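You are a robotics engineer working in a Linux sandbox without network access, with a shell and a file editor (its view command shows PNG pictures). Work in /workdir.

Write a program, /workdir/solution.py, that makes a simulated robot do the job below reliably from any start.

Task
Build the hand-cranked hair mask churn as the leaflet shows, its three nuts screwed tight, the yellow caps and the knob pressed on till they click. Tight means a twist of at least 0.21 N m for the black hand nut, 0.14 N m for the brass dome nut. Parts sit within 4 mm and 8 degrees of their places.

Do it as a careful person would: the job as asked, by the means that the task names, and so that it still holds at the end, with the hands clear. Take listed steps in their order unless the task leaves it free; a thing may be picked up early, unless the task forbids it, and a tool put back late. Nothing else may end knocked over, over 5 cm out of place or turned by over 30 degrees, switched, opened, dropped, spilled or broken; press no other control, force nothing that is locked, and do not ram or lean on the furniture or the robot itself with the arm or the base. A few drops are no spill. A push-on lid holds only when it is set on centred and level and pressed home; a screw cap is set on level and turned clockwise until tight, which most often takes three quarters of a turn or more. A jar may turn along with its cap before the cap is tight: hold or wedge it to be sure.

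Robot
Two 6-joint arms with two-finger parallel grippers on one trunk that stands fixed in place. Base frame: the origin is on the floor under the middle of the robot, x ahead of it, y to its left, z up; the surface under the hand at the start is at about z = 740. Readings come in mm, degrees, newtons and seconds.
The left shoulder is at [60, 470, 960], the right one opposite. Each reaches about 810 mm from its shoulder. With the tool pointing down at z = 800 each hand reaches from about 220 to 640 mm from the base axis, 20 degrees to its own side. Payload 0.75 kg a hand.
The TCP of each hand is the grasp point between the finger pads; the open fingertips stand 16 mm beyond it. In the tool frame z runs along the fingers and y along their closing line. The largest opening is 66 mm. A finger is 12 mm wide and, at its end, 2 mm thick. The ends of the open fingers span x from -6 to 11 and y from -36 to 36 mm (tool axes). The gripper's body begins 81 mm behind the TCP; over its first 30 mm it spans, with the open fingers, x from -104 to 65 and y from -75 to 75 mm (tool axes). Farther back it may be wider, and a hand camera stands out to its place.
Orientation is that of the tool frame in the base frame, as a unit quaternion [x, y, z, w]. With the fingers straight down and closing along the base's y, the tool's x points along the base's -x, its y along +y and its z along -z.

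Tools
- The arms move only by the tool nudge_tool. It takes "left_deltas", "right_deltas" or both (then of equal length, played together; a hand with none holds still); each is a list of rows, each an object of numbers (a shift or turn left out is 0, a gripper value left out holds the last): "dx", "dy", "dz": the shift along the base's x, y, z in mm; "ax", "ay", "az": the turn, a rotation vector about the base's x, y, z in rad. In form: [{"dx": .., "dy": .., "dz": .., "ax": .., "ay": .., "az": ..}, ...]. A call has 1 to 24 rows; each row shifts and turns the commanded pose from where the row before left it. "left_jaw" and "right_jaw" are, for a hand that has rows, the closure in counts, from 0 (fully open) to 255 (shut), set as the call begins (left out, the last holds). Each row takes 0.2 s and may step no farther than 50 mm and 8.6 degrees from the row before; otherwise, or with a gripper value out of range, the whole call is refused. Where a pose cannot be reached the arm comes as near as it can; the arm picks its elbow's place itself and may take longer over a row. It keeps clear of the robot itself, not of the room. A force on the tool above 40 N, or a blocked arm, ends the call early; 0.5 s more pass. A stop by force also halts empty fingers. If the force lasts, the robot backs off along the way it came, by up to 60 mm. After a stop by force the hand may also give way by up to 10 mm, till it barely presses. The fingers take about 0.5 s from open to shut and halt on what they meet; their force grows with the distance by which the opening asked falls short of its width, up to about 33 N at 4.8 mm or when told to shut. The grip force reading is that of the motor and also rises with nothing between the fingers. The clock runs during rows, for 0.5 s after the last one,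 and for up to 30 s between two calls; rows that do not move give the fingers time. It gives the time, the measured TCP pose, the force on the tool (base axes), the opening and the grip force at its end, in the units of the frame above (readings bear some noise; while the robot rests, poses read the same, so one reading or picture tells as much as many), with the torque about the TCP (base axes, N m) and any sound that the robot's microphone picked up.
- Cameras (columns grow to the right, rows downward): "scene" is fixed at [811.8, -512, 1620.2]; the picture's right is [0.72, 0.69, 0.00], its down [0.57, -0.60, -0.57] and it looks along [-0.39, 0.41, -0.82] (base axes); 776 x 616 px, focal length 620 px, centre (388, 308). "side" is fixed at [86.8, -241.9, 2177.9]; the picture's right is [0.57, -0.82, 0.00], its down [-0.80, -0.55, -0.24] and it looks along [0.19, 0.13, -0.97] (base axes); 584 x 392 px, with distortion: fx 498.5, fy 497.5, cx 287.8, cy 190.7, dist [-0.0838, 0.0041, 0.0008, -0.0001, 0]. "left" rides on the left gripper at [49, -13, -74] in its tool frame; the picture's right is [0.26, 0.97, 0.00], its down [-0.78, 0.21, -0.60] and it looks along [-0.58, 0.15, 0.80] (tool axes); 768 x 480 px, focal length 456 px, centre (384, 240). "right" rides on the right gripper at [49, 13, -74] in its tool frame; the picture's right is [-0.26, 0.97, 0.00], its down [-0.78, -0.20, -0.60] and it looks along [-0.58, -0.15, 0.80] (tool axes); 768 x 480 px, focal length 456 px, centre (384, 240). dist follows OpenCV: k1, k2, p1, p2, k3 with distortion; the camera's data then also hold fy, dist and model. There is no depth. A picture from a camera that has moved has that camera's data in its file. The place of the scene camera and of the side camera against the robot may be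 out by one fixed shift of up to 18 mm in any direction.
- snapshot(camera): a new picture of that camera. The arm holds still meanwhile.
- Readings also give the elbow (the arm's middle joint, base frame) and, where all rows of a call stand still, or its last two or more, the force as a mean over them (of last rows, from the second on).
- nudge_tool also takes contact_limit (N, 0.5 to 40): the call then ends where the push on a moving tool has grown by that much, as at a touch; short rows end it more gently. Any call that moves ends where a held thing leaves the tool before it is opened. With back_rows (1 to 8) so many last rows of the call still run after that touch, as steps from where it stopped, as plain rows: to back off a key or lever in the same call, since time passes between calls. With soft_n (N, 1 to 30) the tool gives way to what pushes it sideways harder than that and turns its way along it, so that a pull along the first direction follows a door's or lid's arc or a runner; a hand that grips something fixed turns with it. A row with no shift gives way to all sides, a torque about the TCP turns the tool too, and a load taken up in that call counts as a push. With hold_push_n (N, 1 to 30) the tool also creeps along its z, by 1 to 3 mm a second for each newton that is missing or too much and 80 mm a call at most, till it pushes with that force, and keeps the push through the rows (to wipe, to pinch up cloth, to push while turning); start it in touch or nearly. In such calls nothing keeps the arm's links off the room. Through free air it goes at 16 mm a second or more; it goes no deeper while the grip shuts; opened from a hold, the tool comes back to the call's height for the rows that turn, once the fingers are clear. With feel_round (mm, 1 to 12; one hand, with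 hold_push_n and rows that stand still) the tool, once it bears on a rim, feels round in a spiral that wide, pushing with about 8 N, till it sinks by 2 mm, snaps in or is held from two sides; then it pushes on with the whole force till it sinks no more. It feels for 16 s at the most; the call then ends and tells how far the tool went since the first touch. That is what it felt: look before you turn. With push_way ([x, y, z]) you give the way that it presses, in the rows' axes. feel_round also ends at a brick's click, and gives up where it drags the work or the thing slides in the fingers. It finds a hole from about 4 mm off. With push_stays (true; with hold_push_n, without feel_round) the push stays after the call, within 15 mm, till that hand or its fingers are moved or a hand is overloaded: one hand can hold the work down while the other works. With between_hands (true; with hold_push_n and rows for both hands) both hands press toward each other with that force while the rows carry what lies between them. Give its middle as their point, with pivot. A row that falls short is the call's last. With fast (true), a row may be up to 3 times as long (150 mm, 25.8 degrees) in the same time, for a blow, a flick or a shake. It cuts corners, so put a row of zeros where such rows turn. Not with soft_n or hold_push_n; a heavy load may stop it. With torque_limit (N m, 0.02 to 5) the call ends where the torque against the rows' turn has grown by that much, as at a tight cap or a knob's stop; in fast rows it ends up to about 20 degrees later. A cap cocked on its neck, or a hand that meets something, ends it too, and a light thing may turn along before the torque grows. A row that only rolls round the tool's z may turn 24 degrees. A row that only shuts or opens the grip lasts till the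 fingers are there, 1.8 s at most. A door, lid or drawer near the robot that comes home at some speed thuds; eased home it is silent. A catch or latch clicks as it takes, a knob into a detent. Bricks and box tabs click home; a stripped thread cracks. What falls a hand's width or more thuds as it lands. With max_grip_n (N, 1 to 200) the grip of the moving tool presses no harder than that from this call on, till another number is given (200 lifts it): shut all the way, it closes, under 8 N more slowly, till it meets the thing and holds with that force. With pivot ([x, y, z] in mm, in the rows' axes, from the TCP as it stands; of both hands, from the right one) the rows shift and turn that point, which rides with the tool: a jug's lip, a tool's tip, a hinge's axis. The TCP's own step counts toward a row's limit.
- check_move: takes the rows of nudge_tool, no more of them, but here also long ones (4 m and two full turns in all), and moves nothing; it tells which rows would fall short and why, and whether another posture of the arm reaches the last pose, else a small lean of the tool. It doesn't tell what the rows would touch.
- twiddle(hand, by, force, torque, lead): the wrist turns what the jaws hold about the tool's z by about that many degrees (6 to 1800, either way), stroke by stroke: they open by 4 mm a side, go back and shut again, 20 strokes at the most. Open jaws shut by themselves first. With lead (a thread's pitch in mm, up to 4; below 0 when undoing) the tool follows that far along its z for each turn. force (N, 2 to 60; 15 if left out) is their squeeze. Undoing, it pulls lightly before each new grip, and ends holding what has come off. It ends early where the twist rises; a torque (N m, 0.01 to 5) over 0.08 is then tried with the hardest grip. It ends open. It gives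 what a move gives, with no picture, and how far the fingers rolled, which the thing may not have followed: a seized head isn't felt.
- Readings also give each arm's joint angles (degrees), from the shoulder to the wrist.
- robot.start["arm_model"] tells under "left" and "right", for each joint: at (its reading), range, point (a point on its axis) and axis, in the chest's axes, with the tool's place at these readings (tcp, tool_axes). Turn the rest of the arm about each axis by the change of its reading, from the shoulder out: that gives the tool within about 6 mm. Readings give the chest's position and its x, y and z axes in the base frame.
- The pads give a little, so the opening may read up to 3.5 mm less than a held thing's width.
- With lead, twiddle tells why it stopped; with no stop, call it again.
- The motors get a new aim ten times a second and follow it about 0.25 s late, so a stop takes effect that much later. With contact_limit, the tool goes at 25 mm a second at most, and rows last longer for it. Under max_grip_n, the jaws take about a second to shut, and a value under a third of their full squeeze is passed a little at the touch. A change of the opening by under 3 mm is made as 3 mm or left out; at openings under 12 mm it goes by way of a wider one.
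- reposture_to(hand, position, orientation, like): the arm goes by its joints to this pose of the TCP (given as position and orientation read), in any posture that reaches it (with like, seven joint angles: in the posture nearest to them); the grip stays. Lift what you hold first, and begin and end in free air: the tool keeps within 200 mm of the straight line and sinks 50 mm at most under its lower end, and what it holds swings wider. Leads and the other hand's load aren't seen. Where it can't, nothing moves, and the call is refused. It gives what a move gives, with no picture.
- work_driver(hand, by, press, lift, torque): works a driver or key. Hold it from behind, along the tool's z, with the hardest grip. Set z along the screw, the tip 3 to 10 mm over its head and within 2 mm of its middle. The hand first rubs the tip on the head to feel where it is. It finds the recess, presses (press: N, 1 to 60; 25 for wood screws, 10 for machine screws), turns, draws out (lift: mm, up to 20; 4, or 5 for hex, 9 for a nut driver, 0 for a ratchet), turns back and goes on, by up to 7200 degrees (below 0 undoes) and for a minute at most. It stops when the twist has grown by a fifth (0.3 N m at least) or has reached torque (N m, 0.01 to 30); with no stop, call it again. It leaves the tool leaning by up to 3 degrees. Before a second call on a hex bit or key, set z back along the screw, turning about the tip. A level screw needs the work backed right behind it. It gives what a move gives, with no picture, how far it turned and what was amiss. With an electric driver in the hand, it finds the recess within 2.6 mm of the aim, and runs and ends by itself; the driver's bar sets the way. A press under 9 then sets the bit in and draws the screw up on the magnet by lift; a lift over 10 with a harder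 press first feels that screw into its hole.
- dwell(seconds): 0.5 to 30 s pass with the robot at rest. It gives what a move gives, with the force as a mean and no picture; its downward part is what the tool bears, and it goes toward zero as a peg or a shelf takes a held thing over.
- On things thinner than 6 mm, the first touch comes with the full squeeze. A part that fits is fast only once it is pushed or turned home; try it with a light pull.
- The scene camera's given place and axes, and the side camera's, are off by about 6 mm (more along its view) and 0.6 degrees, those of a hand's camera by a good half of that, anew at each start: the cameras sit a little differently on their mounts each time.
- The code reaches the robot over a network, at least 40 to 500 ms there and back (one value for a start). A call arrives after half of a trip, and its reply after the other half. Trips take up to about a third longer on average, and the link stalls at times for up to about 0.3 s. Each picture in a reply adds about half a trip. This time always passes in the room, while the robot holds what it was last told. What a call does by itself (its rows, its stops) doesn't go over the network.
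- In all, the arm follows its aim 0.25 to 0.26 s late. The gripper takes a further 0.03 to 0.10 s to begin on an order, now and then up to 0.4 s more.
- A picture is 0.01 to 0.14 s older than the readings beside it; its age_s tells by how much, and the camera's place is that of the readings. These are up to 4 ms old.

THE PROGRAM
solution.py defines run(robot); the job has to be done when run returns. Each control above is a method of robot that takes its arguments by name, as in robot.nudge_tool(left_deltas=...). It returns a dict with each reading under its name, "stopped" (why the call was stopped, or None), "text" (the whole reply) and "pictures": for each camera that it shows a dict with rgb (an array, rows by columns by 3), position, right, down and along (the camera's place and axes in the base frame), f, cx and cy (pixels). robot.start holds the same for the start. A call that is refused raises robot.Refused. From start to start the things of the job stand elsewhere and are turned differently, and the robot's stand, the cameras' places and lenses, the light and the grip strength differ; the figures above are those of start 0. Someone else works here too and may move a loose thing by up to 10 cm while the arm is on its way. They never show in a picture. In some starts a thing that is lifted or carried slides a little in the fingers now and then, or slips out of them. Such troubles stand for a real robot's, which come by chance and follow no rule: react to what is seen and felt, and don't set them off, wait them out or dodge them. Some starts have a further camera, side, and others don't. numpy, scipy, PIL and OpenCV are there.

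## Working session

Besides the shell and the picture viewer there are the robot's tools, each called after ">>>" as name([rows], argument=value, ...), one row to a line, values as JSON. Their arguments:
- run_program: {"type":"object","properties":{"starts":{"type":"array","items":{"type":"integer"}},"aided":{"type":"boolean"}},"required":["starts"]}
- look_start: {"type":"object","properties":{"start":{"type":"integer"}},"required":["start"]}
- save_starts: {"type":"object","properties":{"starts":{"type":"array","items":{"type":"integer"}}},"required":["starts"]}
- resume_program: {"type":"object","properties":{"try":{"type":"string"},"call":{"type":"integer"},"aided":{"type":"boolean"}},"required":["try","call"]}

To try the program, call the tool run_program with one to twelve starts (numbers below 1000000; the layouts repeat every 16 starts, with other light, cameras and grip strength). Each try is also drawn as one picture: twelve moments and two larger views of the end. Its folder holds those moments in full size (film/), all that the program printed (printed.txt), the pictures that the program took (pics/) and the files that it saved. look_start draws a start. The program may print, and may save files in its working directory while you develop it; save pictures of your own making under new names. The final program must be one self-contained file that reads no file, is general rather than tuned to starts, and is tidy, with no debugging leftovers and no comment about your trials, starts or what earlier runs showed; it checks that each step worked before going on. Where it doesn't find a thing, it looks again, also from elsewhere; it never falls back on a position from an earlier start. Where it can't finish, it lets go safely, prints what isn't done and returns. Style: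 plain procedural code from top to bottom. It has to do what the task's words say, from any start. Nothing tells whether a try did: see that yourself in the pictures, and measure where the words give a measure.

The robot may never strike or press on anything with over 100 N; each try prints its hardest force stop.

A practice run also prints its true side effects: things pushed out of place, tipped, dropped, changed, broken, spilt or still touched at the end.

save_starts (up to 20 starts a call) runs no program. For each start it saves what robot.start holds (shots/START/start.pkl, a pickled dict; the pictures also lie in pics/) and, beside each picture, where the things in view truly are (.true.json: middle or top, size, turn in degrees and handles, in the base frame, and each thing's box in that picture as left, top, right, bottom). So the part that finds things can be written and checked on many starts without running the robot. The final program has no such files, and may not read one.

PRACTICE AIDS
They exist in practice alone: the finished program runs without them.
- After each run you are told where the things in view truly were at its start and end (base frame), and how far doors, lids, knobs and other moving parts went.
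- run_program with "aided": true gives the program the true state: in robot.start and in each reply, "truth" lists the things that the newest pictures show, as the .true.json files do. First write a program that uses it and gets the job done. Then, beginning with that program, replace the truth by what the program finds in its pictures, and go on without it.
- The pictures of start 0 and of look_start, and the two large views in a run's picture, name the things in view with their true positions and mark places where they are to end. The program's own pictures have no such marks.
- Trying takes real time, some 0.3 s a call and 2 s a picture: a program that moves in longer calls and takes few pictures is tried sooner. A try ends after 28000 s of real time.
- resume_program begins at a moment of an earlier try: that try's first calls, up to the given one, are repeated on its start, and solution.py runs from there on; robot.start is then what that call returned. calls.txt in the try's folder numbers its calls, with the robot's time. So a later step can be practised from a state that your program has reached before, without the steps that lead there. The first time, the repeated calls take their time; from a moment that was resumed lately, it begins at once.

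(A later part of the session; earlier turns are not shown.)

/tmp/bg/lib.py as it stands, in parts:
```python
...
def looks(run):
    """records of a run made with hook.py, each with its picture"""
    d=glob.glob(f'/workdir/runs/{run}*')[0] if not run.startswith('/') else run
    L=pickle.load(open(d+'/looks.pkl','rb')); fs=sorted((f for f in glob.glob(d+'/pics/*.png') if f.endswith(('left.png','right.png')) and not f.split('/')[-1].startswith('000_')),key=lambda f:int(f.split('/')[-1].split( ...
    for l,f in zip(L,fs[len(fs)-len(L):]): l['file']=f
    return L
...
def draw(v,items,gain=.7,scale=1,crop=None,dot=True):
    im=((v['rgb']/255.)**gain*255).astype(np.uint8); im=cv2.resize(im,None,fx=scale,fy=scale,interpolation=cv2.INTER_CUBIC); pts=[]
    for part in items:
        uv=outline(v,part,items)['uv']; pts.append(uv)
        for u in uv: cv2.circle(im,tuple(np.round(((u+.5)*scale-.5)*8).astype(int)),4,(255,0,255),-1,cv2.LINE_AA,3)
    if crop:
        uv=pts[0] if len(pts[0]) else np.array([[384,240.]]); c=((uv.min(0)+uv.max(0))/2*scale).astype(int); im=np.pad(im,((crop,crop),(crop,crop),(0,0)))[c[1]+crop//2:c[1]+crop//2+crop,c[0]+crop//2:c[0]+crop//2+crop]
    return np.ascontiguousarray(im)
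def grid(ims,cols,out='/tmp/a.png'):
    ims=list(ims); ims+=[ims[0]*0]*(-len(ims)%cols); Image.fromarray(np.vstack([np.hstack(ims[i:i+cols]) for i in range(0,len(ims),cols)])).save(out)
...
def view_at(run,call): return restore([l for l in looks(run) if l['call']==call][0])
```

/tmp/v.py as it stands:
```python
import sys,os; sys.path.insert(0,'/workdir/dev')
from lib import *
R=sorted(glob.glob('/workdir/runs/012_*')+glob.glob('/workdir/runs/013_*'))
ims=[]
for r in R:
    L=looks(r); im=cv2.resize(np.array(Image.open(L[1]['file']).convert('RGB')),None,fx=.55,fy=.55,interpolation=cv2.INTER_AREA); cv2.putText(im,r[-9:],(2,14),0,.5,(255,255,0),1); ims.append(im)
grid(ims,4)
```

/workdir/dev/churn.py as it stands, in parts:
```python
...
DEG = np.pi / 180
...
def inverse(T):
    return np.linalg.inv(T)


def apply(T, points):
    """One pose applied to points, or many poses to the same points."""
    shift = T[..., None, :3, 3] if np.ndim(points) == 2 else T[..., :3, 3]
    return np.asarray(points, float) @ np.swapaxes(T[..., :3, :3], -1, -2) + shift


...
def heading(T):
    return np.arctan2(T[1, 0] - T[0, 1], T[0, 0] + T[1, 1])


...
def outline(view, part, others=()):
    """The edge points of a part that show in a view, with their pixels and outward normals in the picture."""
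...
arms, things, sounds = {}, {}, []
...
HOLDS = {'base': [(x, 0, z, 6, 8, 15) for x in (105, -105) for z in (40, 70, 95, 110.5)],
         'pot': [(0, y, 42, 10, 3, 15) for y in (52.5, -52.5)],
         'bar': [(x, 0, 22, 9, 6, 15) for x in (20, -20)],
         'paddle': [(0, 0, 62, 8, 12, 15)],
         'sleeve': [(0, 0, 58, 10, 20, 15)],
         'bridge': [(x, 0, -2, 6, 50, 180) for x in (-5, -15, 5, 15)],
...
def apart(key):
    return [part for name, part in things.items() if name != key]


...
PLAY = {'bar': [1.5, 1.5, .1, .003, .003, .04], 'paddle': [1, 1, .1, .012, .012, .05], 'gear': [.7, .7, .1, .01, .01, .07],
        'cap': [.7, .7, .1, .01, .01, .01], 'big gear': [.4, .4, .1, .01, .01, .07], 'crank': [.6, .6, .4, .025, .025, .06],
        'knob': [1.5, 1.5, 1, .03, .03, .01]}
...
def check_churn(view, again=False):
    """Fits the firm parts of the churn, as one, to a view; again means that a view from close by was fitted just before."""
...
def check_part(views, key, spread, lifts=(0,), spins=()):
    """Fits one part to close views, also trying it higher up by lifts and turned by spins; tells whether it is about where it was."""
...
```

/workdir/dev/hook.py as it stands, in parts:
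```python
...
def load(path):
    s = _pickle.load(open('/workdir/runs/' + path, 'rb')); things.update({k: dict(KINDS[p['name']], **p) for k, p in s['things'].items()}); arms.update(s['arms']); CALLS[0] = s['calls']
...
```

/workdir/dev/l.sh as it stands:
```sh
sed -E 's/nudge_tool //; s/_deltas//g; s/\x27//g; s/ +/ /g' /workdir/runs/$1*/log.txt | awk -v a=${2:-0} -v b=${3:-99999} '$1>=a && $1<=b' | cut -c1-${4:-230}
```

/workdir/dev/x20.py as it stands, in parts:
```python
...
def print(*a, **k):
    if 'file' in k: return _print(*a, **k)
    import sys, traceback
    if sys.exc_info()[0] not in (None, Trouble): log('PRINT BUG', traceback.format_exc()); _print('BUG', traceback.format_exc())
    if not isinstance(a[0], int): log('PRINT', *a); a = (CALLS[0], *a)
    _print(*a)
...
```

```bash
cd /workdir; grep -E "part paddle" runs/040_start54/log.txt | cut -c1-170 | head -20; cat dev/v.py
```

```text
144 part paddle True 0.63 [0.9 1.  0.5] [-0.1 -0.3  0.1] at [203.2  42.   -0.3] tool [44.4 57.4 99.4]
179 part paddle True 0.62 [-1.  -0.3  0.8] [-0.4 -0.2 -1.2] at [ 4.7  1.  34.8] tool [ 24.7  23.2 102.7]
179 part paddle True 0.59 [-0.5 -0.6  0. ] [-0.1  0.1 -0.2] at [ 4.4  0.5 34. ] tool [ 25.4  24.4 103.2]
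183 part paddle 2 True 0.5 [ 0.  -0.2 -0.8] [ 0.6 -3.1  0.3] at [473.9 107.3   3.8] tool [-42.7  53.   71.4]
211 part paddle 2 False 0.5 [0. 0. 0.] [0. 0. 0.] at [45.  0. 34.] tool [-18.4  95.7  90.8]
214 part paddle 2 True 0.55 [-1.2  3.2 -3.5] [-0.  -0.7 -0.4] at [48.2  1.3 30.5] tool [ 2.3 53.3 69.3]
214 part paddle 2 True 0.43 [ 0.6 -0.3  0. ] [-0.  -0.  -0.1] at [44.7 -0.6 34. ] tool [-0.6 56.7 65.7]
659 part paddle True 0.64 [-1.1  0.7 -0. ] [ 0.  -0.7 -0.8] at [ 5.1  1.6 34. ] tool [-17.3  45.4 154.6]
695 part paddle 2 False 0.43 [0. 0. 0.] [0. 0. 0.] at [44.7 -0.6 34. ] tool [ 18.3  55.1 143.5]
732 part paddle True 0.58 [ 1. -0.  0.] [-0.  -0.  -2.7] at [ 5. -1. 34.] tool [ 33.3  41.5 151.2]
764 part paddle 2 False 0.43 [0. 0. 0.] [0. 0. 0.] at [45. -0. 34.] tool [-37.5  22.8 136.5]
798 part paddle True 0.68 [-0.6  0.1 -0. ] [-0.  -0.3  0.2] at [ 5.  -0.3 34. ] tool [ 11.7  16.6 137.7]
827 part paddle 2 False 0.43 [0. 0. 0.] [0. 0. 0.] at [45. -0. 34.] tool [-34.5  32.3 126.7]
843 part paddle 2 False 0.43 [0. 0. 0.] [0. 0. 0.] at [45.  0. 34.] tool [-36.2  33.3 122.9]
859 part paddle 2 False 0.43 [0. 0. 0.] [0. 0. 0.] at [45.  0. 34.] tool [-20.5  18.9 144.8]
877 part paddle 2 False 0.43 [0. 0. 0.] [0. 0. 0.] at [45.  0. 34.] tool [-20.8  14.4 138.6]
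896 part paddle 2 False 0.43 [0. 0. 0.] [0. 0. 0.] at [45.  0. 34.] tool [-20.5  17.4 138.7]
911 part paddle 2 False 0.43 [0. 0. 0.] [0. 0. 0.] at [45.  0. 34.] tool [-17.9  18.5 141.1]
952 part paddle 2 False 0.43 [0. 0. 0.] [0. 0. 0.] at [45.  0. 34.] tool [ -4.8  46.1 148.8]
968 part paddle 2 False 0.43 [0. 0. 0.] [0. 0. 0.] at [45.  0. 34.] tool [ -5.2  43.5 151.6]
# usage: v.py run [call numbers or a-b] : sheet of overlays
import sys,glob; from PIL import Image; import numpy as np
d=glob.glob(f'/workdir/runs/{sys.argv[1]}*')[0]; fs=sorted(glob.glob(d+'/v*.jpg')); num=lambda f:int(f[-8:-4]); out=[]
for a in sys.argv[2:]:
    lo,hi=(map(int,a.split('-')) if '-' in a else (int(a),int(a))); out+=[f for f in fs if lo<=num(f)<=hi]
out=out or fs; cols=1 if len(out)==1 else 2 if len(out)<=4 else 3; w=768 if cols<3 else 600
ims=[np.array(Image.open(f).resize((w,w*5//8),Image.LANCZOS)) for f in out[:12]]; ims+=[ims[0]*0]*(-len(ims)%cols)
Image.fromarray(np.vstack([np.hstack(ims[i:i+cols]) for i in range(0,len(ims),cols)])).save('/tmp/a.png')
```

```bash
cd /workdir; python3 dev/v.py 040_start54 183 192 196 211 214 328; sh dev/l.sh 040_start54 187 214 200
```

```text
187 {left: 1, max_grip_n: 200, left_jaw: 255} t=450 l p=[372. 525.5 762.3] F=[-2.8 -1.4 5.4] w=10.4 g=32.5 
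188 {left: 6} t=452 l p=[368.7 523.1 800.6] F=[ 1.8 0.7 -4.4] w=10.4 g=33.2 
189 {left: 10} t=454 l p=[369.9 523.5 901.7] F=[ 0.4 -0.2 -4.9] w=10.4 g=33.3 
190 {left: 24} t=460 l p=[487.9 287.3 895.7] F=[-2.6 0.2 1.6] w=10.4 g=33.1 
191 {left: 18} t=464 l p=[440.8 120.2 864. ] F=[-4. 2.2 0.9] w=10.4 g=32.4 
192 grip True (np.float64(0.63), 293) [ 1.8 0.6 -3.1] [-1.3 3.2 -0.3]
192 churn True (np.float64(0.68), 417) [-0.2 0.1 1. ] [-0. 0. 0.] z 0.4
192 part bar False 0.54 [0. 0. 0.] [0. 0. 0.] at [25. 0.7 21.7] tool [127.1 24.5 87.7]
193 {left: 24} t=474 l p=[456.5 22.2 939.8] F=[-4.8 5. -0.4] w=10.4 g=33.1 
194 {left: 6} t=476 l p=[457.5 19.4 918. ] F=[ 0.6 -0.6 0.3] w=10.4 g=33.2 
195 {left: 13} t=479 l p=[457.9 19.7 902.8] F=[0.2 0.5 0.1] w=10.4 g=32.8 
195 hover 36 [-0.2 0.1 36.4]
196 grip True (np.float64(0.59), 305) [-0.8 0. 1. ] [-0.7 -0.3 -0.7]
196 churn True (np.float64(0.67), 290) [ 0.3 -0.2 -0.6] [-0. -0. 0.1] z -0.2
196 aimed paddle 2 left [ 0.2 -0.8 37.1] mine [ 44.8 0.2 122.6] yaw -89.5 tilt 0.7 | host mine [25. 0.7 41.7] yaw -0.6 tilt 0.1 | cam [80.6 58.8 81.3]
197 {left: 4} t=484 l p=[458.2 19.1 893.1] F=[ 0.7 -0.1 1.5] w=10.4 g=33.0 
198 {left: 3} t=486 l p=[457.4 17.9 889.2] F=[0. 0.9 2.9] w=10.4 g=33.4 
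198 lower 22 True [-0.7 -2.2 23.1] [0. 0.9 2.9]
198 lower 22 True [-0.7 -2.2 23.1] [0. 0.9 2.9]
199 {left: 4} t=487 l p=[456.3 15.2 879.9] F=[ 1. -0.2 0.8] w=10.4 g=32.9 
200 {left: 4} t=489 l p=[456.9 16. 871.8] F=[ 2. -1.1 1.6] w=10.4 g=33.1 
201 {left: 3} t=490 l p=[457.5 15.8 869.3] F=[-4.8 3.7 3.2] w=10.4 g=32.5 
201 lower 0.5 True [-1.1 -3.5 1.9] [-4.8 3.7 3.2]
202 {left: 2} t=492 l p=[457.4 16.2 868.5] F=[ 2.3 -3.5 -3.8] w=10.4 g=33.2 
203 {left: 2} t=493 l p=[456.5 17.2 868.5] F=[ 4.9 -7.8 -5.4] w=10.4 g=33.1 
204 {left: 2} t=494 l p=[456.8 17.2 869. ] F=[-4.2 1. -1.6] w=10.4 g=32.8 
205 {left: 2} t=495 l p=[458.5 16.8 868.7] F=[-2.3 -0.6 3.6] w=10.4 g=33.1 
206 {left: 2} t=496 l p=[456.8 18.3 867.3] F=[-0.8 -3.8 -2.8] w=10.9 g=33.4 
206 shifted [-2.5 0.3 -1.1]
207 {left: 1} t=497 l p=[456.9 18.3 867.4] F=[-0.7 -3.4 -3.5] w=10.9 g=33.1 
208 {left: 1, left_jaw: 162} t=498 l p=[468.5 27.7 868. ] F=[ 0.8 -1.6 -1.5] w=23.8 g=0.0 
209 {left: 9} t=501 l p=[475.9 36.3 913.2] F=[ 0.3 -0.4 -4. ] w=23.8 g=0.1 
210 {left: 15, left_jaw: 0} t=505 l p=[447.1 109.4 880. ] F=[ 4.7 -4.4 -3.4] w=66.1 g=0.0 
211 churn True (np.float64(0.73), 529) [0.7 1.2 0.3] [ 0.1 -0. 0.1] z 0.1
211 part paddle 2 False 0.5 [0. 0. 0.] [0. 0. 0.] at [45. 0. 34.] tool [-18.4 95.7 90.8]
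212 {left: 19, left_jaw: 0} t=510 l p=[462.8 73.9 880.3] F=[-5.3 3.2 1. ] w=66.1 g=0.1 
213 {left: 4} t=512 l p=[463.2 72.9 854.9] F=[ 0.1 -0.3 1.8] w=66.1 g=0.1 
214 churn True (np.float64(0.65), 513) [0.1 0.3 0.3] [-0.2 0.1 -0.1] z 0.4
214 part paddle 2 True 0.55 [-1.2 3.2 -3.5] [-0. -0.7 -0.4] at [48.2 1.3 30.5] tool [ 2.3 53.3 69.3]
214 part paddle 2 True 0.43 [ 0.6 -0.3 0. ] [-0. -0. -0.1] at [44.7 -0.6 34. ] tool [-0.6 56.7 65.7]
214 verify paddle 2 0.43 mine [44.7 -0.6 85.5] yaw -90.9 tilt 0.0
214 DONE 3 paddle t=512 17:39
214 plan sleeve 2 [460.7 -28.1] 3.3 [(left, np.float64(0.3), tilt, 5, array([282., 0., 740.])), (right, np.float64(0.1), tilt, 10, array([ 460.1, -133.1, 766.6]))]
```

View /tmp/a.png

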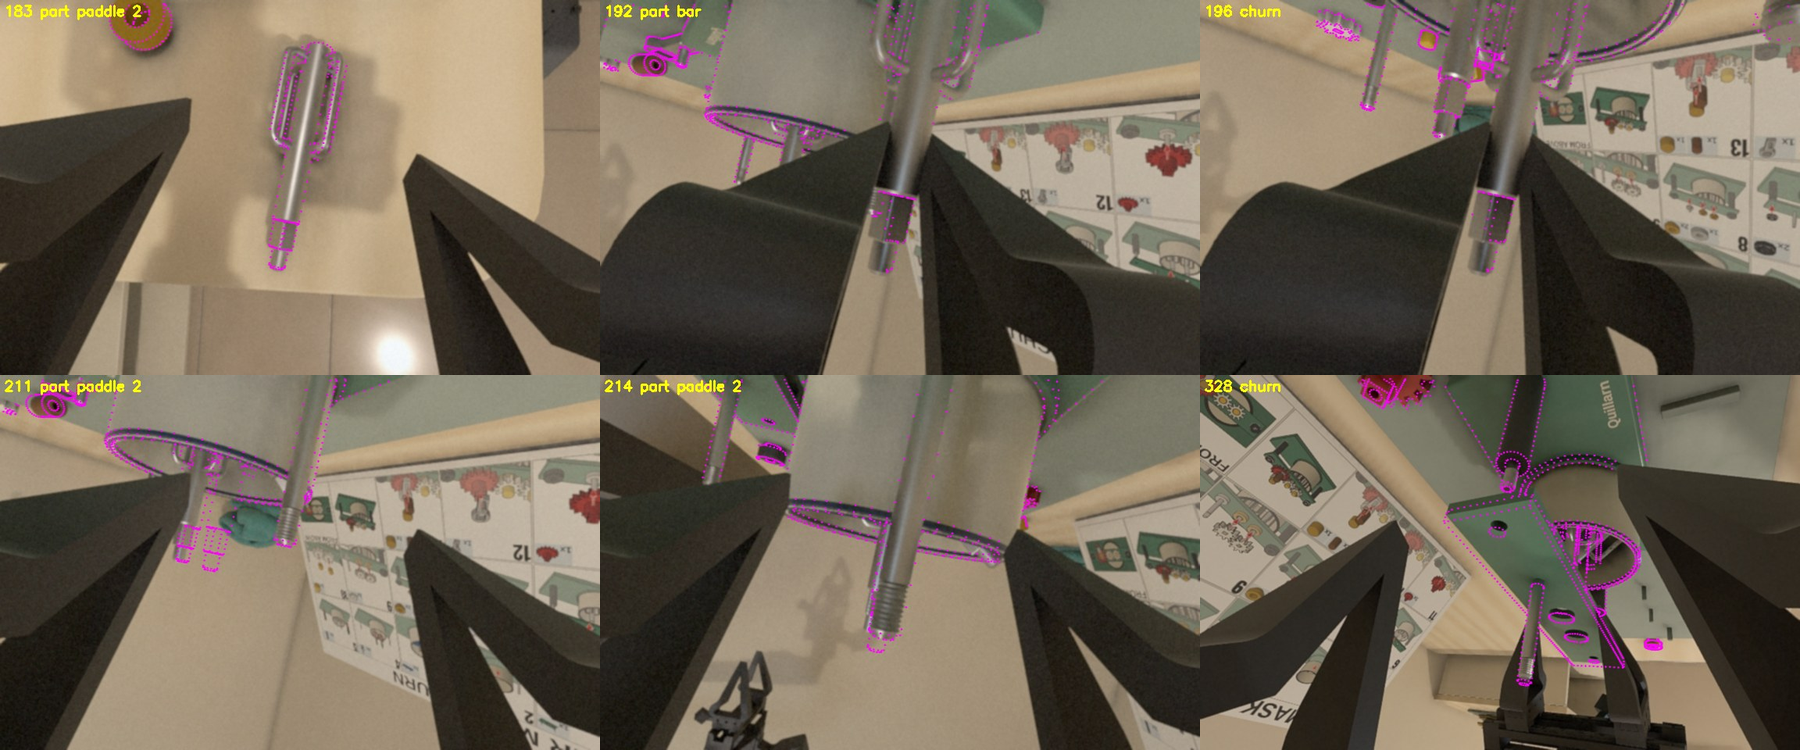

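```bash
cd /workdir/dev; export OMP_NUM_THREADS=1; cat > t_axis.py <<'E'
from lib import *
for run in sys.argv[1:]:
    L=pickle.load(open(f'/workdir/runs/{run}/looks.pkl','rb')); seq={}; out=[]; last=None
    for l in L:
        for h,a in l['state']['arms'].items():
            if a['held'] and h==l['hand']:
                G=a['grip']; k=a['held']; y=np.degrees(np.arcsin(G[1,2])); tilt=np.degrees(np.arctan2(-inverse(G)[2,0],-inverse(G)[2,2]))
                if k!=last: out.append(f"\n  {l['call']} {k} {h[0]} t{tilt:.0f}:")
                t=f"{y:.1f}/{apply(G,[0,0,HOLDS[k.removesuffix(' 2')][0][2]+8])[1]:.1f}"
                if out[-1]!=t: out.append(t)
                last=k
    print(run,' '.join(out))
E
python3 t_axis.py 040_start54 040_start56 038_start18 037_start23 037_start29 | grep -E "start|paddle|sleeve|knob|bar|big" | cut -c1-150; cd ..; grep -h -E "^[0-9]+ (plan paddle|shifted|aimed paddle)" runs/03[3-8]*/log.txt runs/040*/log.txt | sed 's/np.float64//g; s/array//g' | grep -A1 "aimed paddle" | cut -c1-260
```

```text
040_start54 
  110 bar l t20: 0.1/14.1 -0.4/14.1 -0.5/14.3 
  152 paddle l t30: 0.2/-0.0 -0.4/-0.1 -0.3/-0.4 
  192 paddle 2 l t50: -0.0/0.0 -0.6/-0.1 
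  227 sleeve 2 l t5: -0.2/0.0 -0.1/0.0 -0.0/-0.1 
  282 sleeve l t10: 0.0/-0.0 0.3/0.1 
040_start56 
  126 bar l t20: 0.1/10.1 -0.1/10.1 
  162 paddle 2 r t30: 0.3/-0.0 -0.2/-0.0 
  190 paddle l t25: 0.0/-0.0 -0.4/-0.1 -0.3/-0.2 
  226 sleeve 2 l t5: -0.3/0.1 -0.2/0.0 -0.6/-0.0 
  275 sleeve l t10: 0.2/-0.0 0.7/0.1 
  841 big gear r t10: 0.1/-0.0 0.1/-0.1 
  1028 knob r t80: 0.1/-0.0 0.2/-0.0 0.4/0.0
038_start18 
  120 bar l t20: 0.2/9.8 -0.1/9.7 
  159 paddle 2 l t25: 0.2/-0.0 -0.3/-0.1 -0.2/-0.1 
  198 paddle l t20: -0.1/0.0 -0.1/-0.1 
  228 sleeve 2 l t0: 0.0/0.0 0.0/-0.0 -0.5/-0.1 
  281 sleeve l t5: -0.0/0.0 0.3/0.1 
  947 big gear r t10: 0.1/-0.0 -0.1/-0.1 
  1123 knob r t50: -0.4/0.1 0.2/0.0
037_start23 
  149 bar l t20: -0.3/14.1 -0.2/14.0 
  183 paddle 2 l t25: 0.2/-0.0 0.3/-0.1 
  217 paddle l t15: 0.3/-0.1 -0.0/-0.0 
  255 sleeve 2 l t10: 0.6/-0.1 0.1/-0.0 -0.0/-0.1 
  312 sleeve l t10: 0.1/-0.0 -0.3/0.0 
  972 big gear r t15: -0.3/0.1 0.1/-0.0 0.3/-0.1 
037_start29 
  112 bar l t20: 0.2/14.1 -0.2/14.1 
  144 paddle l t15: -0.1/0.0 0.1/-0.1 
  171 paddle 2 l t20: -0.1/0.0 -0.7/-0.2 
  200 sleeve 2 l t5: 0.2/-0.0 0.5/0.1 
  234 sleeve l t-0: 0.2/-0.0 0.1/-0.0 0.1/-0.1 
155 aimed paddle 2 left [-0.6 -0.5 36.6] mine [  3.2  -0.3 122.2] yaw -0.1 tilt 0.3 true [  3.   -1.1 122. ] yaw 90.0 tilt 1 z [ 70. 174.] | host mine [23.9  0.1 41.7] yaw 0.4 tilt 0.2 true [24.   0.6 42. ] yaw -180.0 tilt 0 z [22. 62.] | cam [ 62.4  53.3 120.
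163 shifted [-0.3  0.4 -0.4]
--
185 aimed paddle left [ 0.1  0.5 37. ] mine [ 46.2  -0.5 122.5] yaw -89.6 tilt 0.3 true [ 46.   -1.8 122. ] yaw 0.0 tilt 0 z [ 70. 174.] | host mine [25.4 -0.3 41.7] yaw -0.4 tilt 0.2 true [26.  -0.5 42. ] yaw 178.0 tilt 0 z [22. 62.] | cam [ 41.   59.6 132.1]
195 shifted [-0.4 -0.3  2.5]
--
145 aimed paddle 2 left [ 0.5  0.1 36.8] mine [  4.5  -1.6 122.4] yaw -89.3 tilt 0.2 true [  5.  -2. 123.] yaw -179.0 tilt 1 z [ 71. 175.] | host mine [24.3 -1.3 41.7] yaw 0.2 tilt 0.2 true [24. -2. 42.] yaw 0.0 tilt 0 z [22. 62.] | cam [ 47.3  69.  117.3]
152 shifted [-0.7  0.1  0.3]
--
173 aimed paddle left [ 0.   0.3 39.1] mine [ 45.7  -0.8 124.6] yaw 178.7 tilt 0.5 true [ 45.  -3. 123.] yaw 89.0 tilt 0 z [ 72. 175.] | host mine [25.5 -0.7 41.7] yaw -0.7 tilt 0.1 true [25. -1. 42.] yaw -1.0 tilt 0 z [22. 62.] | cam [ 55.3  47.6 130.4]
178 shifted [-0.7  0.5  0.3]
--
204 aimed paddle 2 left [ 0.1  0.2 37. ] mine [  6.1  -0.1 122.5] yaw -90.7 tilt 0.0 true [  6.  -1. 122.] yaw -90.0 tilt 0 z [ 70. 174.] | host mine [25.9 -0.1 41.7] yaw -0.1 tilt 0.1 true [26.  0. 42.] yaw -180.0 tilt 0 z [22. 62.] | cam [ 66.8  51.  119.4]
210 shifted [ 0.4  0.8 -0.4]
--
258 aimed paddle left [ 0.5  0.2 35. ] mine [ 45.6  -0.3 120.4] yaw -92.0 tilt 0.7 true [ 45.  -1. 121.] yaw 87.0 tilt 1 z [ 69. 173.] | host mine [25.9 -0.1 41.7] yaw -0.1 tilt 0.1 true [26.  0. 42.] yaw -180.0 tilt 0 z [22. 62.] | cam [57.6 77.2 84.4]
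266 shifted [0.2 0.9 0.2]
--
188 aimed paddle left [ 0.2 -0.4 37.4] mine [  4.8  -0.8 122.9] yaw 89.7 tilt 0.1 true [  5.  -1. 123.] yaw -180.0 tilt 0 z [ 71. 174.] | host mine [24.5 -1.3 41.7] yaw 179.2 tilt 0.1 true [24. -1. 42.] yaw 0.0 tilt 0 z [22. 62.] | cam [-34.7 -58.7 127.5]
195 shifted [ 0.9 -0.1  0.8]
--
223 aimed paddle 2 left [-0.2 -0.7 36. ] mine [ 45.1   0.6 121.5] yaw 179.5 tilt 0.4 true [ 45.   2. 122.] yaw 0.0 tilt 0 z [ 70. 174.] | host mine [25.3  0.1 41.7] yaw 179.3 tilt 0.1 true [25.  0. 42.] yaw -1.0 tilt 0 z [22. 62.] | cam [ -5.9 -79.7 114.8]
228 shifted [ 0.7 -0.2 -0.3]
--
147 aimed paddle 2 left [-0.6  0.5 37.4] mine [  4.3   0.1 123. ] yaw -0.7 tilt 0.2 true [  3.   1. 123.] yaw -90.0 tilt 1 z [ 71. 175.] | host mine [25.1 -0.6 41.7] yaw -0.4 tilt 0.2 true [24.  0. 42.] yaw 179.0 tilt 0 z [22. 62.] | cam [ 52.2  69.1 115.1]
154 shifted [-0.6  0.9  1. ]
--
179 aimed paddle left [-0.2 -0.2 37. ] mine [ 45.2  -0.4 122.5] yaw -0.8 tilt 0.4 true [ 44.  -1. 122.] yaw -91.0 tilt 0 z [ 70. 173.] | host mine [24.9  0.  41.7] yaw -0.3 tilt 0.2 true [24.  1. 42.] yaw 179.0 tilt 0 z [22. 62.] | cam [ 45.3  59.7 130.5]
189 shifted [0.9 0.5 2.7]
--
155 aimed paddle left [-0.2  0.3 35.2] mine [  4.7   1.5 120.8] yaw -89.4 tilt 0.2 true [  3.   0. 120.] yaw 0.0 tilt 0 z [ 68. 172.] | host mine [24.5  1.4 41.7] yaw 0.1 tilt 0.1 true [24.  2. 42.] yaw 0.0 tilt 0 z [22. 62.] | cam [ 48.4  68.1 127.1]
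164 shifted [-0.3 -0.   2.1]
--
185 aimed paddle 2 left [-0.6 -0.6 35.7] mine [ 44.6  -2.2 121.2] yaw -92.8 tilt 0.3 true [ 43.  -3. 121.] yaw -2.0 tilt 0 z [ 69. 172.] | host mine [25.  -1.9 41.7] yaw -2.1 tilt 0.1 true [24. -2. 42.] yaw -2.0 tilt 0 z [22. 62.] | cam [ 48.9  62.  135.5]
191 shifted [0.  0.1 0. ]
--
178 aimed paddle left [-0.2  0.2 36. ] mine [  4.7  -1.2 121.5] yaw 89.2 tilt 0.2 true [  6.   0. 121.] yaw 179.0 tilt 0 z [ 69. 172.] | host mine [25.1 -1.  41.7] yaw 179.9 tilt 0.1 true [25. -1. 42.] yaw 0.0 tilt 0 z [22. 62.] | cam [-44.  -58.6 134. ]
183 shifted [-0.8  0.6 -0.3]
--
208 aimed paddle 2 left [-0.1 -0.5 36.3] mine [ 44.8  -0.1 121.8] yaw -178.7 tilt 0.4 true [ 45.   1. 121.] yaw 1.0 tilt 0 z [ 69. 173.] | host mine [25.2 -0.9 41.7] yaw -178.7 tilt 0.1 true [25.  0. 42.] yaw -1.0 tilt 0 z [22. 62.] | cam [ -9.9 -85.7 120.1]
216 shifted [-0.8 -0.6  1.2]
--
190 aimed paddle 2 left [-0.4  0.2 37.2] mine [  4.4   0.2 122.8] yaw 179.7 tilt 0.5 true [  3.    0.1 122. ] yaw -180.0 tilt 0 z [ 70. 174.] | host mine [24.1 -0.2 41.8] yaw -0.3 tilt 0.2 true [23.   0.4 42. ] yaw 0.0 tilt 0 z [22. 62.] | cam [ 43.6  61.8 123
200 shifted [ 0.1 -0.6 -0.1]
--
224 aimed paddle left [ 0.7  0.2 36. ] mine [ 45.1  -1.2 121.5] yaw -89.6 tilt 0.2 true [ 43.   -1.2 120. ] yaw 91.0 tilt 0 z [ 69. 172.] | host mine [24.8 -0.9 41.8] yaw 0.4 tilt 0.2 true [24.  -0.6 42. ] yaw 1.0 tilt 0 z [22. 62.] | cam [ 35.   53.  136.5]
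235 shifted [ 0.9  0.  -0.6]
--
149 aimed paddle left [-0.2 -0.4 37.4] mine [  5.8   0.3 122.8] yaw 90.2 tilt 0.4 true [  6.   1. 122.] yaw 0.0 tilt 0 z [ 70. 174.] | host mine [25.3  0.8 41.7] yaw 179.9 tilt 0.1 true [25.  1. 42.] yaw 0.0 tilt 0 z [22. 62.] | cam [-35.7 -55.5 137.4]
153 shifted [ 0.9 -0.3 -0.3]
--
179 aimed paddle 2 left [-0.6  0.4 36.7] mine [ 46.1   1.8 122.3] yaw 179.5 tilt 0.5 true [ 46.   3. 121.] yaw -1.0 tilt 0 z [ 70. 173.] | host mine [25.8  2.  41.7] yaw 179.7 tilt 0.1 true [25.  2. 42.] yaw 0.0 tilt 0 z [22. 62.] | cam [-56.9 -45.1 131.6]
184 shifted [-0.  -0.9 -0.1]
--
171 aimed paddle 2 left [ 0.  -0.9 34.4] mine [  4.8   1.2 119.9] yaw 179.8 tilt 0.3 true [  5.   1. 119.] yaw 0.0 tilt 0 z [ 67. 171.] | host mine [24.6  0.6 41.7] yaw -180.0 tilt 0.2 true [25.  1. 42.] yaw 0.0 tilt 0 z [22. 62.] | cam [ 59.8  44.1 124.9]
180 shifted [-0.7 -0.6  0.9]
--
203 aimed paddle left [-0.9  0.2 34.8] mine [ 46.4   0.2 120.2] yaw -179.5 tilt 0.0 true [ 46.  -1. 119.] yaw -180.0 tilt 0 z [ 68. 171.] | host mine [25.4  0.2 41.7] yaw -179.8 tilt 0.2 true [26.  1. 42.] yaw 0.0 tilt 0 z [22. 62.] | cam [ 26.2  63.1 132.1]
210 shifted [0.5 0.2 0.1]
--
164 aimed paddle left [ 0.3 -0.7 35.1] mine [  5.5   0.5 120.6] yaw -0.6 tilt 0.4 | host mine [25.   0.7 41.7] yaw -0.6 tilt 0.1 | cam [ 50.8  68.9 118.2]
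174 shifted [-0.4  0.   0.5]
--
196 aimed paddle 2 left [ 0.2 -0.8 37.1] mine [ 44.8   0.2 122.6] yaw -89.5 tilt 0.7 | host mine [25.   0.7 41.7] yaw -0.6 tilt 0.1 | cam [80.6 58.8 81.3]
206 shifted [-2.5  0.3 -1.1]
--
167 aimed paddle 2 right [-0.2  0.6 36.1] mine [  6.5  -0.3 121.6] yaw -90.0 tilt 0.2 | host mine [25.8 -0.8 41.7] yaw -0.4 tilt 0.2 | cam [-51.5  67.3 119. ]
172 shifted [0.9 0.  0.2]
--
201 aimed paddle left [ 0.8 -0.  34.8] mine [ 44.8  -1.6 120.2] yaw -90.3 tilt 0.4 | host mine [24.5 -0.8 41.7] yaw -0.3 tilt 0.2 | cam [ 30.3  74.8 128.9]
207 shifted [-0.9  0.6  1.4]
```

```bash
cd /workdir/dev; export OMP_NUM_THREADS=1; sh l.sh 040_start54 160 179 150; cat > /tmp/t.py <<'E'
import sys; sys.path.insert(0,'/workdir/dev')
from lib import *
ims=[]
for c in (179,192,196,214):
    v=view_at('040_start54',c); print(c,check_churn(v)); b=things['bar']; L=outline(v,b,apart('bar')); print('bar points',len(L['uv']))
    ok=check_part([v],'bar',PLAY['bar']); P=inverse(things['base']['T'])@things['bar']['T']; print(ok,things['bar']['share'],P[:3,3],heading(P)/DEG)
    if 'paddle 2' in things: print('paddle 2 points',len(outline(v,things['paddle 2'],apart('paddle 2'))['uv']),len(outline(v,things['paddle 2'])['uv']))
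    ims.append(draw(v,[p for k,p in things.items() if k in ('bar','pot','paddle','paddle 2','base')]))
grid(ims,2)
E
python3 /tmp/t.py
```

```text
160 {left: 12} t=385 l p=[458.2 -17.4 896. ] F=[-3.4 4.4 -0.3] w=10.6 g=33.3 
161 {left: 12} t=388 l p=[458.3 -19.9 901.9] F=[0. 0.1 1.6] w=10.6 g=33.0 
162 {left: 12} t=392 l p=[459. -19.4 900.9] F=[ 1.4 -1.4 1.6] w=10.6 g=33.1 
163 {left: 12} t=395 l p=[459.2 -18.1 897.3] F=[-2.1 2. 1.9] w=10.6 g=32.9 
163 hover 36 [ 0.4 -0.8 34.6]
164 grip True (np.float64(0.65), 375) [-0.2 -0.1 -0.2] [-0.1 -0.2 -0.2]
164 churn True (np.float64(0.78), 375) [ 0.1 -0.1 -0.2] [-0. -0. -0.] z -0.1
164 aimed paddle left [ 0.3 -0.7 35.1] mine [ 5.5 0.5 120.6] yaw -0.6 tilt 0.4 | host mine [25. 0.7 41.7] yaw -0.6 tilt 0.1 | cam [ 50.8 68.9 118.2]
165 {left: 4} t=400 l p=[458.5 -19.8 890.8] F=[1.5 0.6 2.9] w=10.6 g=33.7 
166 {left: 3} t=402 l p=[458.7 -19.6 888.7] F=[0.7 0. 3.8] w=10.6 g=32.6 
167 {left: 4} t=403 l p=[459.2 -19.9 888.2] F=[0.4 0.6 5.4] w=10.6 g=33.3 
167 lower 22 False [-1.6 -1.1 25.9] [0.4 0.6 5.4]
168 {left: 24} t=409 l p=[456.7 -19.4 885. ] F=[ 2.3 -1.8 1. ] w=10.6 g=32.8 
168 rub [-0.4 2.4 22.7] [ 2.3 -1.8 1. ]
168 lower 22 True [-0.4 2.4 22.7] [ 2.3 -1.8 1. ]
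169 {left: 4} t=411 l p=[457. -20. 877.5] F=[ 0.2 -0.5 1. ] w=10.6 g=33.0 
170 {left: 4} t=412 l p=[457.1 -20. 870. ] F=[ 0.2 -1.3 2.1] w=10.6 g=32.2 
171 {left: 4} t=414 l p=[457.4 -20.1 865.3] F=[ 0.1 -0.5 2.1] w=10.6 g=33.2 
172 {left: 3} t=415 l p=[457.2 -20. 863.5] F=[ 0.9 -1.3 1.8] w=10.6 g=32.7 
172 lower 0.5 True [-0.8 1.7 1.1] [ 0.9 -1.3 1.8]
173 {left: 2} t=416 l p=[458.8 -20. 865.9] F=[-6.5 8. -0.2] w=10.6 g=32.6 
174 {left: 2} t=417 l p=[459.6 -19.8 864.5] F=[ 1.6 -2.1 2.4] w=10.6 g=32.9 
174 shifted [-0.4 0. 0.5]
175 {left: 1} t=418 l p=[459.5 -19.8 864.2] F=[ 1.3 -1.7 2.6] w=10.6 g=32.8 
176 {left: 1, left_jaw: 162} t=420 l p=[460.4 -19.7 864.1] F=[ 0.8 -0.7 2.1] w=23.8 g=0.1 
177 {left: 2} t=421 l p=[461.1 -20.2 891.3] F=[ 2. -3.7 -2.3] w=23.8 g=0.1 
178 {left: 6, left_jaw: 0} t=423 l p=[436.4 5.7 885.2] F=[ 6.5 -6.5 -2. ] w=65.5 g=0.1 
179 churn True (np.float64(0.76), 509) [ 0. -0.3 -0.5] [ 0.1 -0.2 -0. ] z -0.6
179 part paddle True 0.62 [-1. -0.3 0.8] [-0.4 -0.2 -1.2] at [ 4.7 1. 34.8] tool [ 24.7 23.2 102.7]
179 part paddle True 0.59 [-0.5 -0.6 0. ] [-0.1 0.1 -0.2] at [ 4.4 0.5 34. ] tool [ 25.4 24.4 103.2]
179 verify paddle 0.59 mine [ 4.5 0.4 85.5] yaw -1.5 tilt 0.2
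179 DONE 2 paddle t=423 17:36
179 plan paddle 2 [459.8 -29.5] 8.9 [(left, np.float64(8.9), tilt, 50, array([460.1, 15.4, 781.5]))]
179 plan paddle 2 [459.8 34.5] 6.2 [(left, np.float64(6.2), tilt, 50, array([459.9, 79.5, 781.4]))]
179 True
bar points 111
True 0.5233289634476874 [25.61 -2.63 21.7 ] 0.04593532573162566
paddle 2 points 0 0
192 True
bar points 0
False 0.5412769357845217 [24.95  0.71 21.71] -0.6231640810632498
paddle 2 points 294 294
196 True
bar points 0
False 0.5412769357845217 [24.95  0.71 21.71] -0.6231640810632499
paddle 2 points 292 292
214 True
bar points 0
False 0.5412769357845217 [24.95  0.71 21.71] -0.6231640810632498
paddle 2 points 97 465
```

View /tmp/a.png

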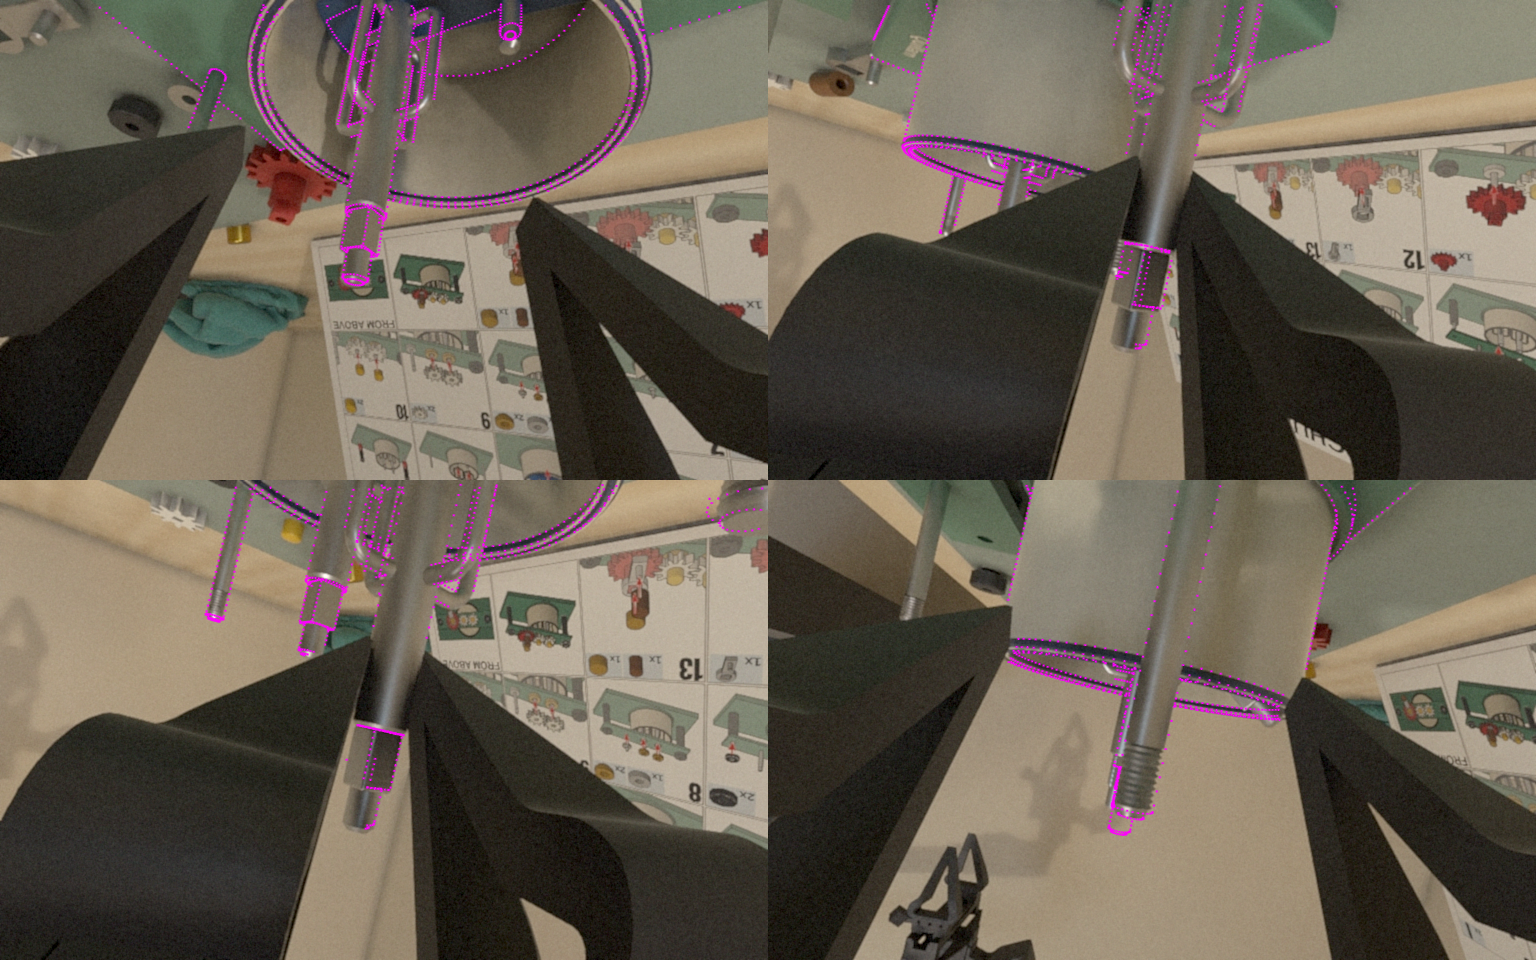

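```bash
cd /workdir; grep -E "^[0-9]+ part .* False" runs/03[3-8]*/log.txt runs/040_start56/log.txt | sed 's/runs.//; s/.log.txt//' | cut -c1-150 | head -50; grep -h -E "^[0-9]+ part (bar|paddle|big gear|crank).* True" runs/03[3-8]*/log.txt runs/040*/log.txt | awk '{k=$3; for(i=3;i<7;i++) if($i=="True") s=$(i+1); a[k]=a[k]" "s} END{for(k in a) print k,a[k]}' | cut -c1-1500
```

```text
033_start5:837 part crank False 0.71 [0. 0. 0.] [0. 0. 0.] at [-317.8  -18.7   -0.4] tool [48.6  2.5 55.5]
033_start5:927 part dome nut False 0.89 [0. 0. 0.] [0. 0. 0.] at [-255.2   -5.3   -0.4] tool [-9.4 -2.  35.6]
033_start5:1065 part knob False 0.83 [0. 0. 0.] [0. 0. 0.] at [-252.8   47.1   10.2] tool [-20.   25.3  28.7]
033_start5:1089 part crank False 0.47 [0. 0. 0.] [0. 0. 0.] at [-44.9  -0.2 150. ] tool [68.3 35.9 59.2]
033_start5:1101 part crank False 0.47 [0. 0. 0.] [0. 0. 0.] at [-44.9  -0.2 150. ] tool [67.9 37.  60.9]
033_start5:1112 part crank False 0.47 [0. 0. 0.] [0. 0. 0.] at [-44.9  -0.2 150. ] tool [69.9 36.5 59.2]
033_start5:1128 part crank False 0.47 [0. 0. 0.] [0. 0. 0.] at [-44.9  -0.2 150. ] tool [65.5 39.2 60.1]
033_start5:1138 part crank False 0.47 [0. 0. 0.] [0. 0. 0.] at [-44.9  -0.2 150. ] tool [68.1 37.3 60.7]
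033_start5:1146 part crank False 0.47 [0. 0. 0.] [0. 0. 0.] at [-44.9  -0.2 150. ] tool [68.1 35.5 59.9]
034_start0:252 part bar False 0.58 [0. 0. 0.] [0. 0. 0.] at [25.9 -0.1 21.7] tool [40.6 84.4 92.8]
034_start0:465 part nut False 0.76 [0. 0. 0.] [0. 0. 0.] at [-277.3  109.1   -0.6] tool [-15.2   5.6  43.7]
035_start3:344 part bridge False 0.8 [0. 0. 0.] [0. 0. 0.] at [ -40.6 -179.9    8.6] tool [  4.8  12.9 185.2]
035_start4:1034 part dome nut False 0.94 [0. 0. 0.] [0. 0. 0.] at [-52.5  27.5 162.5] tool [ 1.   1.8 39.6]
036_start19:486 part nut False 0.76 [0. 0. 0.] [0. 0. 0.] at [111.9   1.9 117. ] tool [-2.7 -1.5 21.6]
036_start19:593 part nut False 0.76 [0. 0. 0.] [0. 0. 0.] at [111.9   1.9 117. ] tool [-0.5 -0.2 39.8]
036_start19:700 part nut False 0.76 [0. 0. 0.] [0. 0. 0.] at [111.9   1.9 117. ] tool [-0.7  0.2 38. ]
036_start19:807 part nut False 0.76 [0. 0. 0.] [0. 0. 0.] at [111.9   1.9 117. ] tool [ 0.1 -1.4 39.6]
037_start23:734 part bush False 0.76 [0. 0. 0.] [0. 0. 0.] at [-15.1 166.6  -3.4] tool [ 31.2 -10.6  30.8]
040_start56:73 part pot False 0.75 [0. 0. 0.] [0. 0. 0.] at [181.  -89.7  -0.5] tool [-74.9   7.  103.7]
040_start56:668 part bush 2 False 0.71 [0. 0. 0.] [0. 0. 0.] at [480.5 -19.4   0.4] tool [ 19.8 -39.7  47.5]
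040_start56:898 part crank False 0.68 [0. 0. 0.] [0. 0. 0.] at [-162.    80.2   -0. ] tool [ 45.8 -10.3  60.4]
crank  0.71 0.44 0.44 0.46 0.49 0.45 0.47 0.45 0.45 0.72 0.73 0.46 0.47 0.47 0.37 0.39 0.44 0.45 0.45 0.47 0.42 0.44 0.43 0.7 0.66 0.64 0.47 0.78 0.81 0.81 0.84 0.64 0.63 0.63 0.66 0.66 0.66 0.61 0.62 0.58 0.61 0.64 0.72 0.75 0.74 0.74 0.77 0.77 0.76 0.76 0.77 0.75 0.77 0.75 0.74 0.77 0.74 0.76 0.78 0.77 0.78 0.78 0.77 0.78 0.78 0.8 0.79 0.73 0.84 0.84 0.77 0.81 0.8 0.82 0.76 0.8 0.74 0.81 0.8 0.83 0.77 0.77 0.72 0.81 0.69 0.82 0.74 0.79 0.76 0.82 0.66 0.79
big  0.82 0.81 0.77 0.75 0.69 0.64 0.8 0.81 0.79 0.73 0.83 0.81 0.81 0.75 0.81 0.84 0.84 0.75 0.76 0.87 0.81 0.79 0.73 0.83 0.85 0.85 0.84 0.74 0.84 0.85 0.82 0.77 0.85 0.78 0.77 0.8
paddle  0.65 0.63 0.63 0.64 0.66 0.63 0.61 0.69 0.55 0.61 0.64 0.52 0.47 0.66 0.61 0.58 0.66 0.59 0.58 0.66 0.65 0.58 0.62 0.54 0.63 0.67 0.6 0.59 0.57 0.58 0.42 0.62 0.64 0.68 0.67 0.6 0.66 0.55 0.52 0.64 0.57 0.55 0.61 0.6 0.6 0.58 0.6 0.56 0.58 0.65 0.62 0.65 0.65 0.66 0.62 0.46 0.55 0.64 0.59 0.58 0.64 0.61 0.58 0.67 0.67 0.69 0.67 0.57 0.53 0.56 0.5 0.52 0.5 0.58 0.52 0.52 0.44 0.68 0.62 0.59 0.62 0.66 0.66 0.72 0.68 0.66 0.72 0.65 0.57 0.69 0.66 0.6 0.68 0.67 0.7 0.68 0.61 0.55 0.66 0.55 0.53 0.63 0.64 0.64 0.62 0.67 0.65 0.63 0.73 0.71 0.69 0.69 0.68 0.56 0.51 0.59 0.64 0.64 0.6 0.61 0.6 0.57 0.59 0.63 0.62 0.59 0.5 0.55 0.43 0.64 0.58 0.68 0.41 0.35 0.36 0.36 0.43 0.49 0.43 0.43 0.49 0.54 0.59 0.53 0.65 0.61 0.59 0.74 0.66 0.64 0.67 0.57 0.59 0.65 0.63 0.63
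bar  0.84 0.75 0.7 0.65 0.65 0.82 0.74 0.73 0.69 0.56 0.79 0.72 0.7 0.69 0.58 0.75 0.7 0.67 0.48 0.71 0.74 0.69 0.66 0.7 0.64 0.77 0.66 0.64 0.72 0.72 0.86 0.73 0.7 0.67 0.66 0.79 0.76 0.71 0.72 0.75 0.75 0.66 0.66 0.77 0.68 0.8 0.79 0.74 0.65 0.74 0.76 0.67 0.67 0.54 0.79 0.72 0.71 0.76 0.63
```

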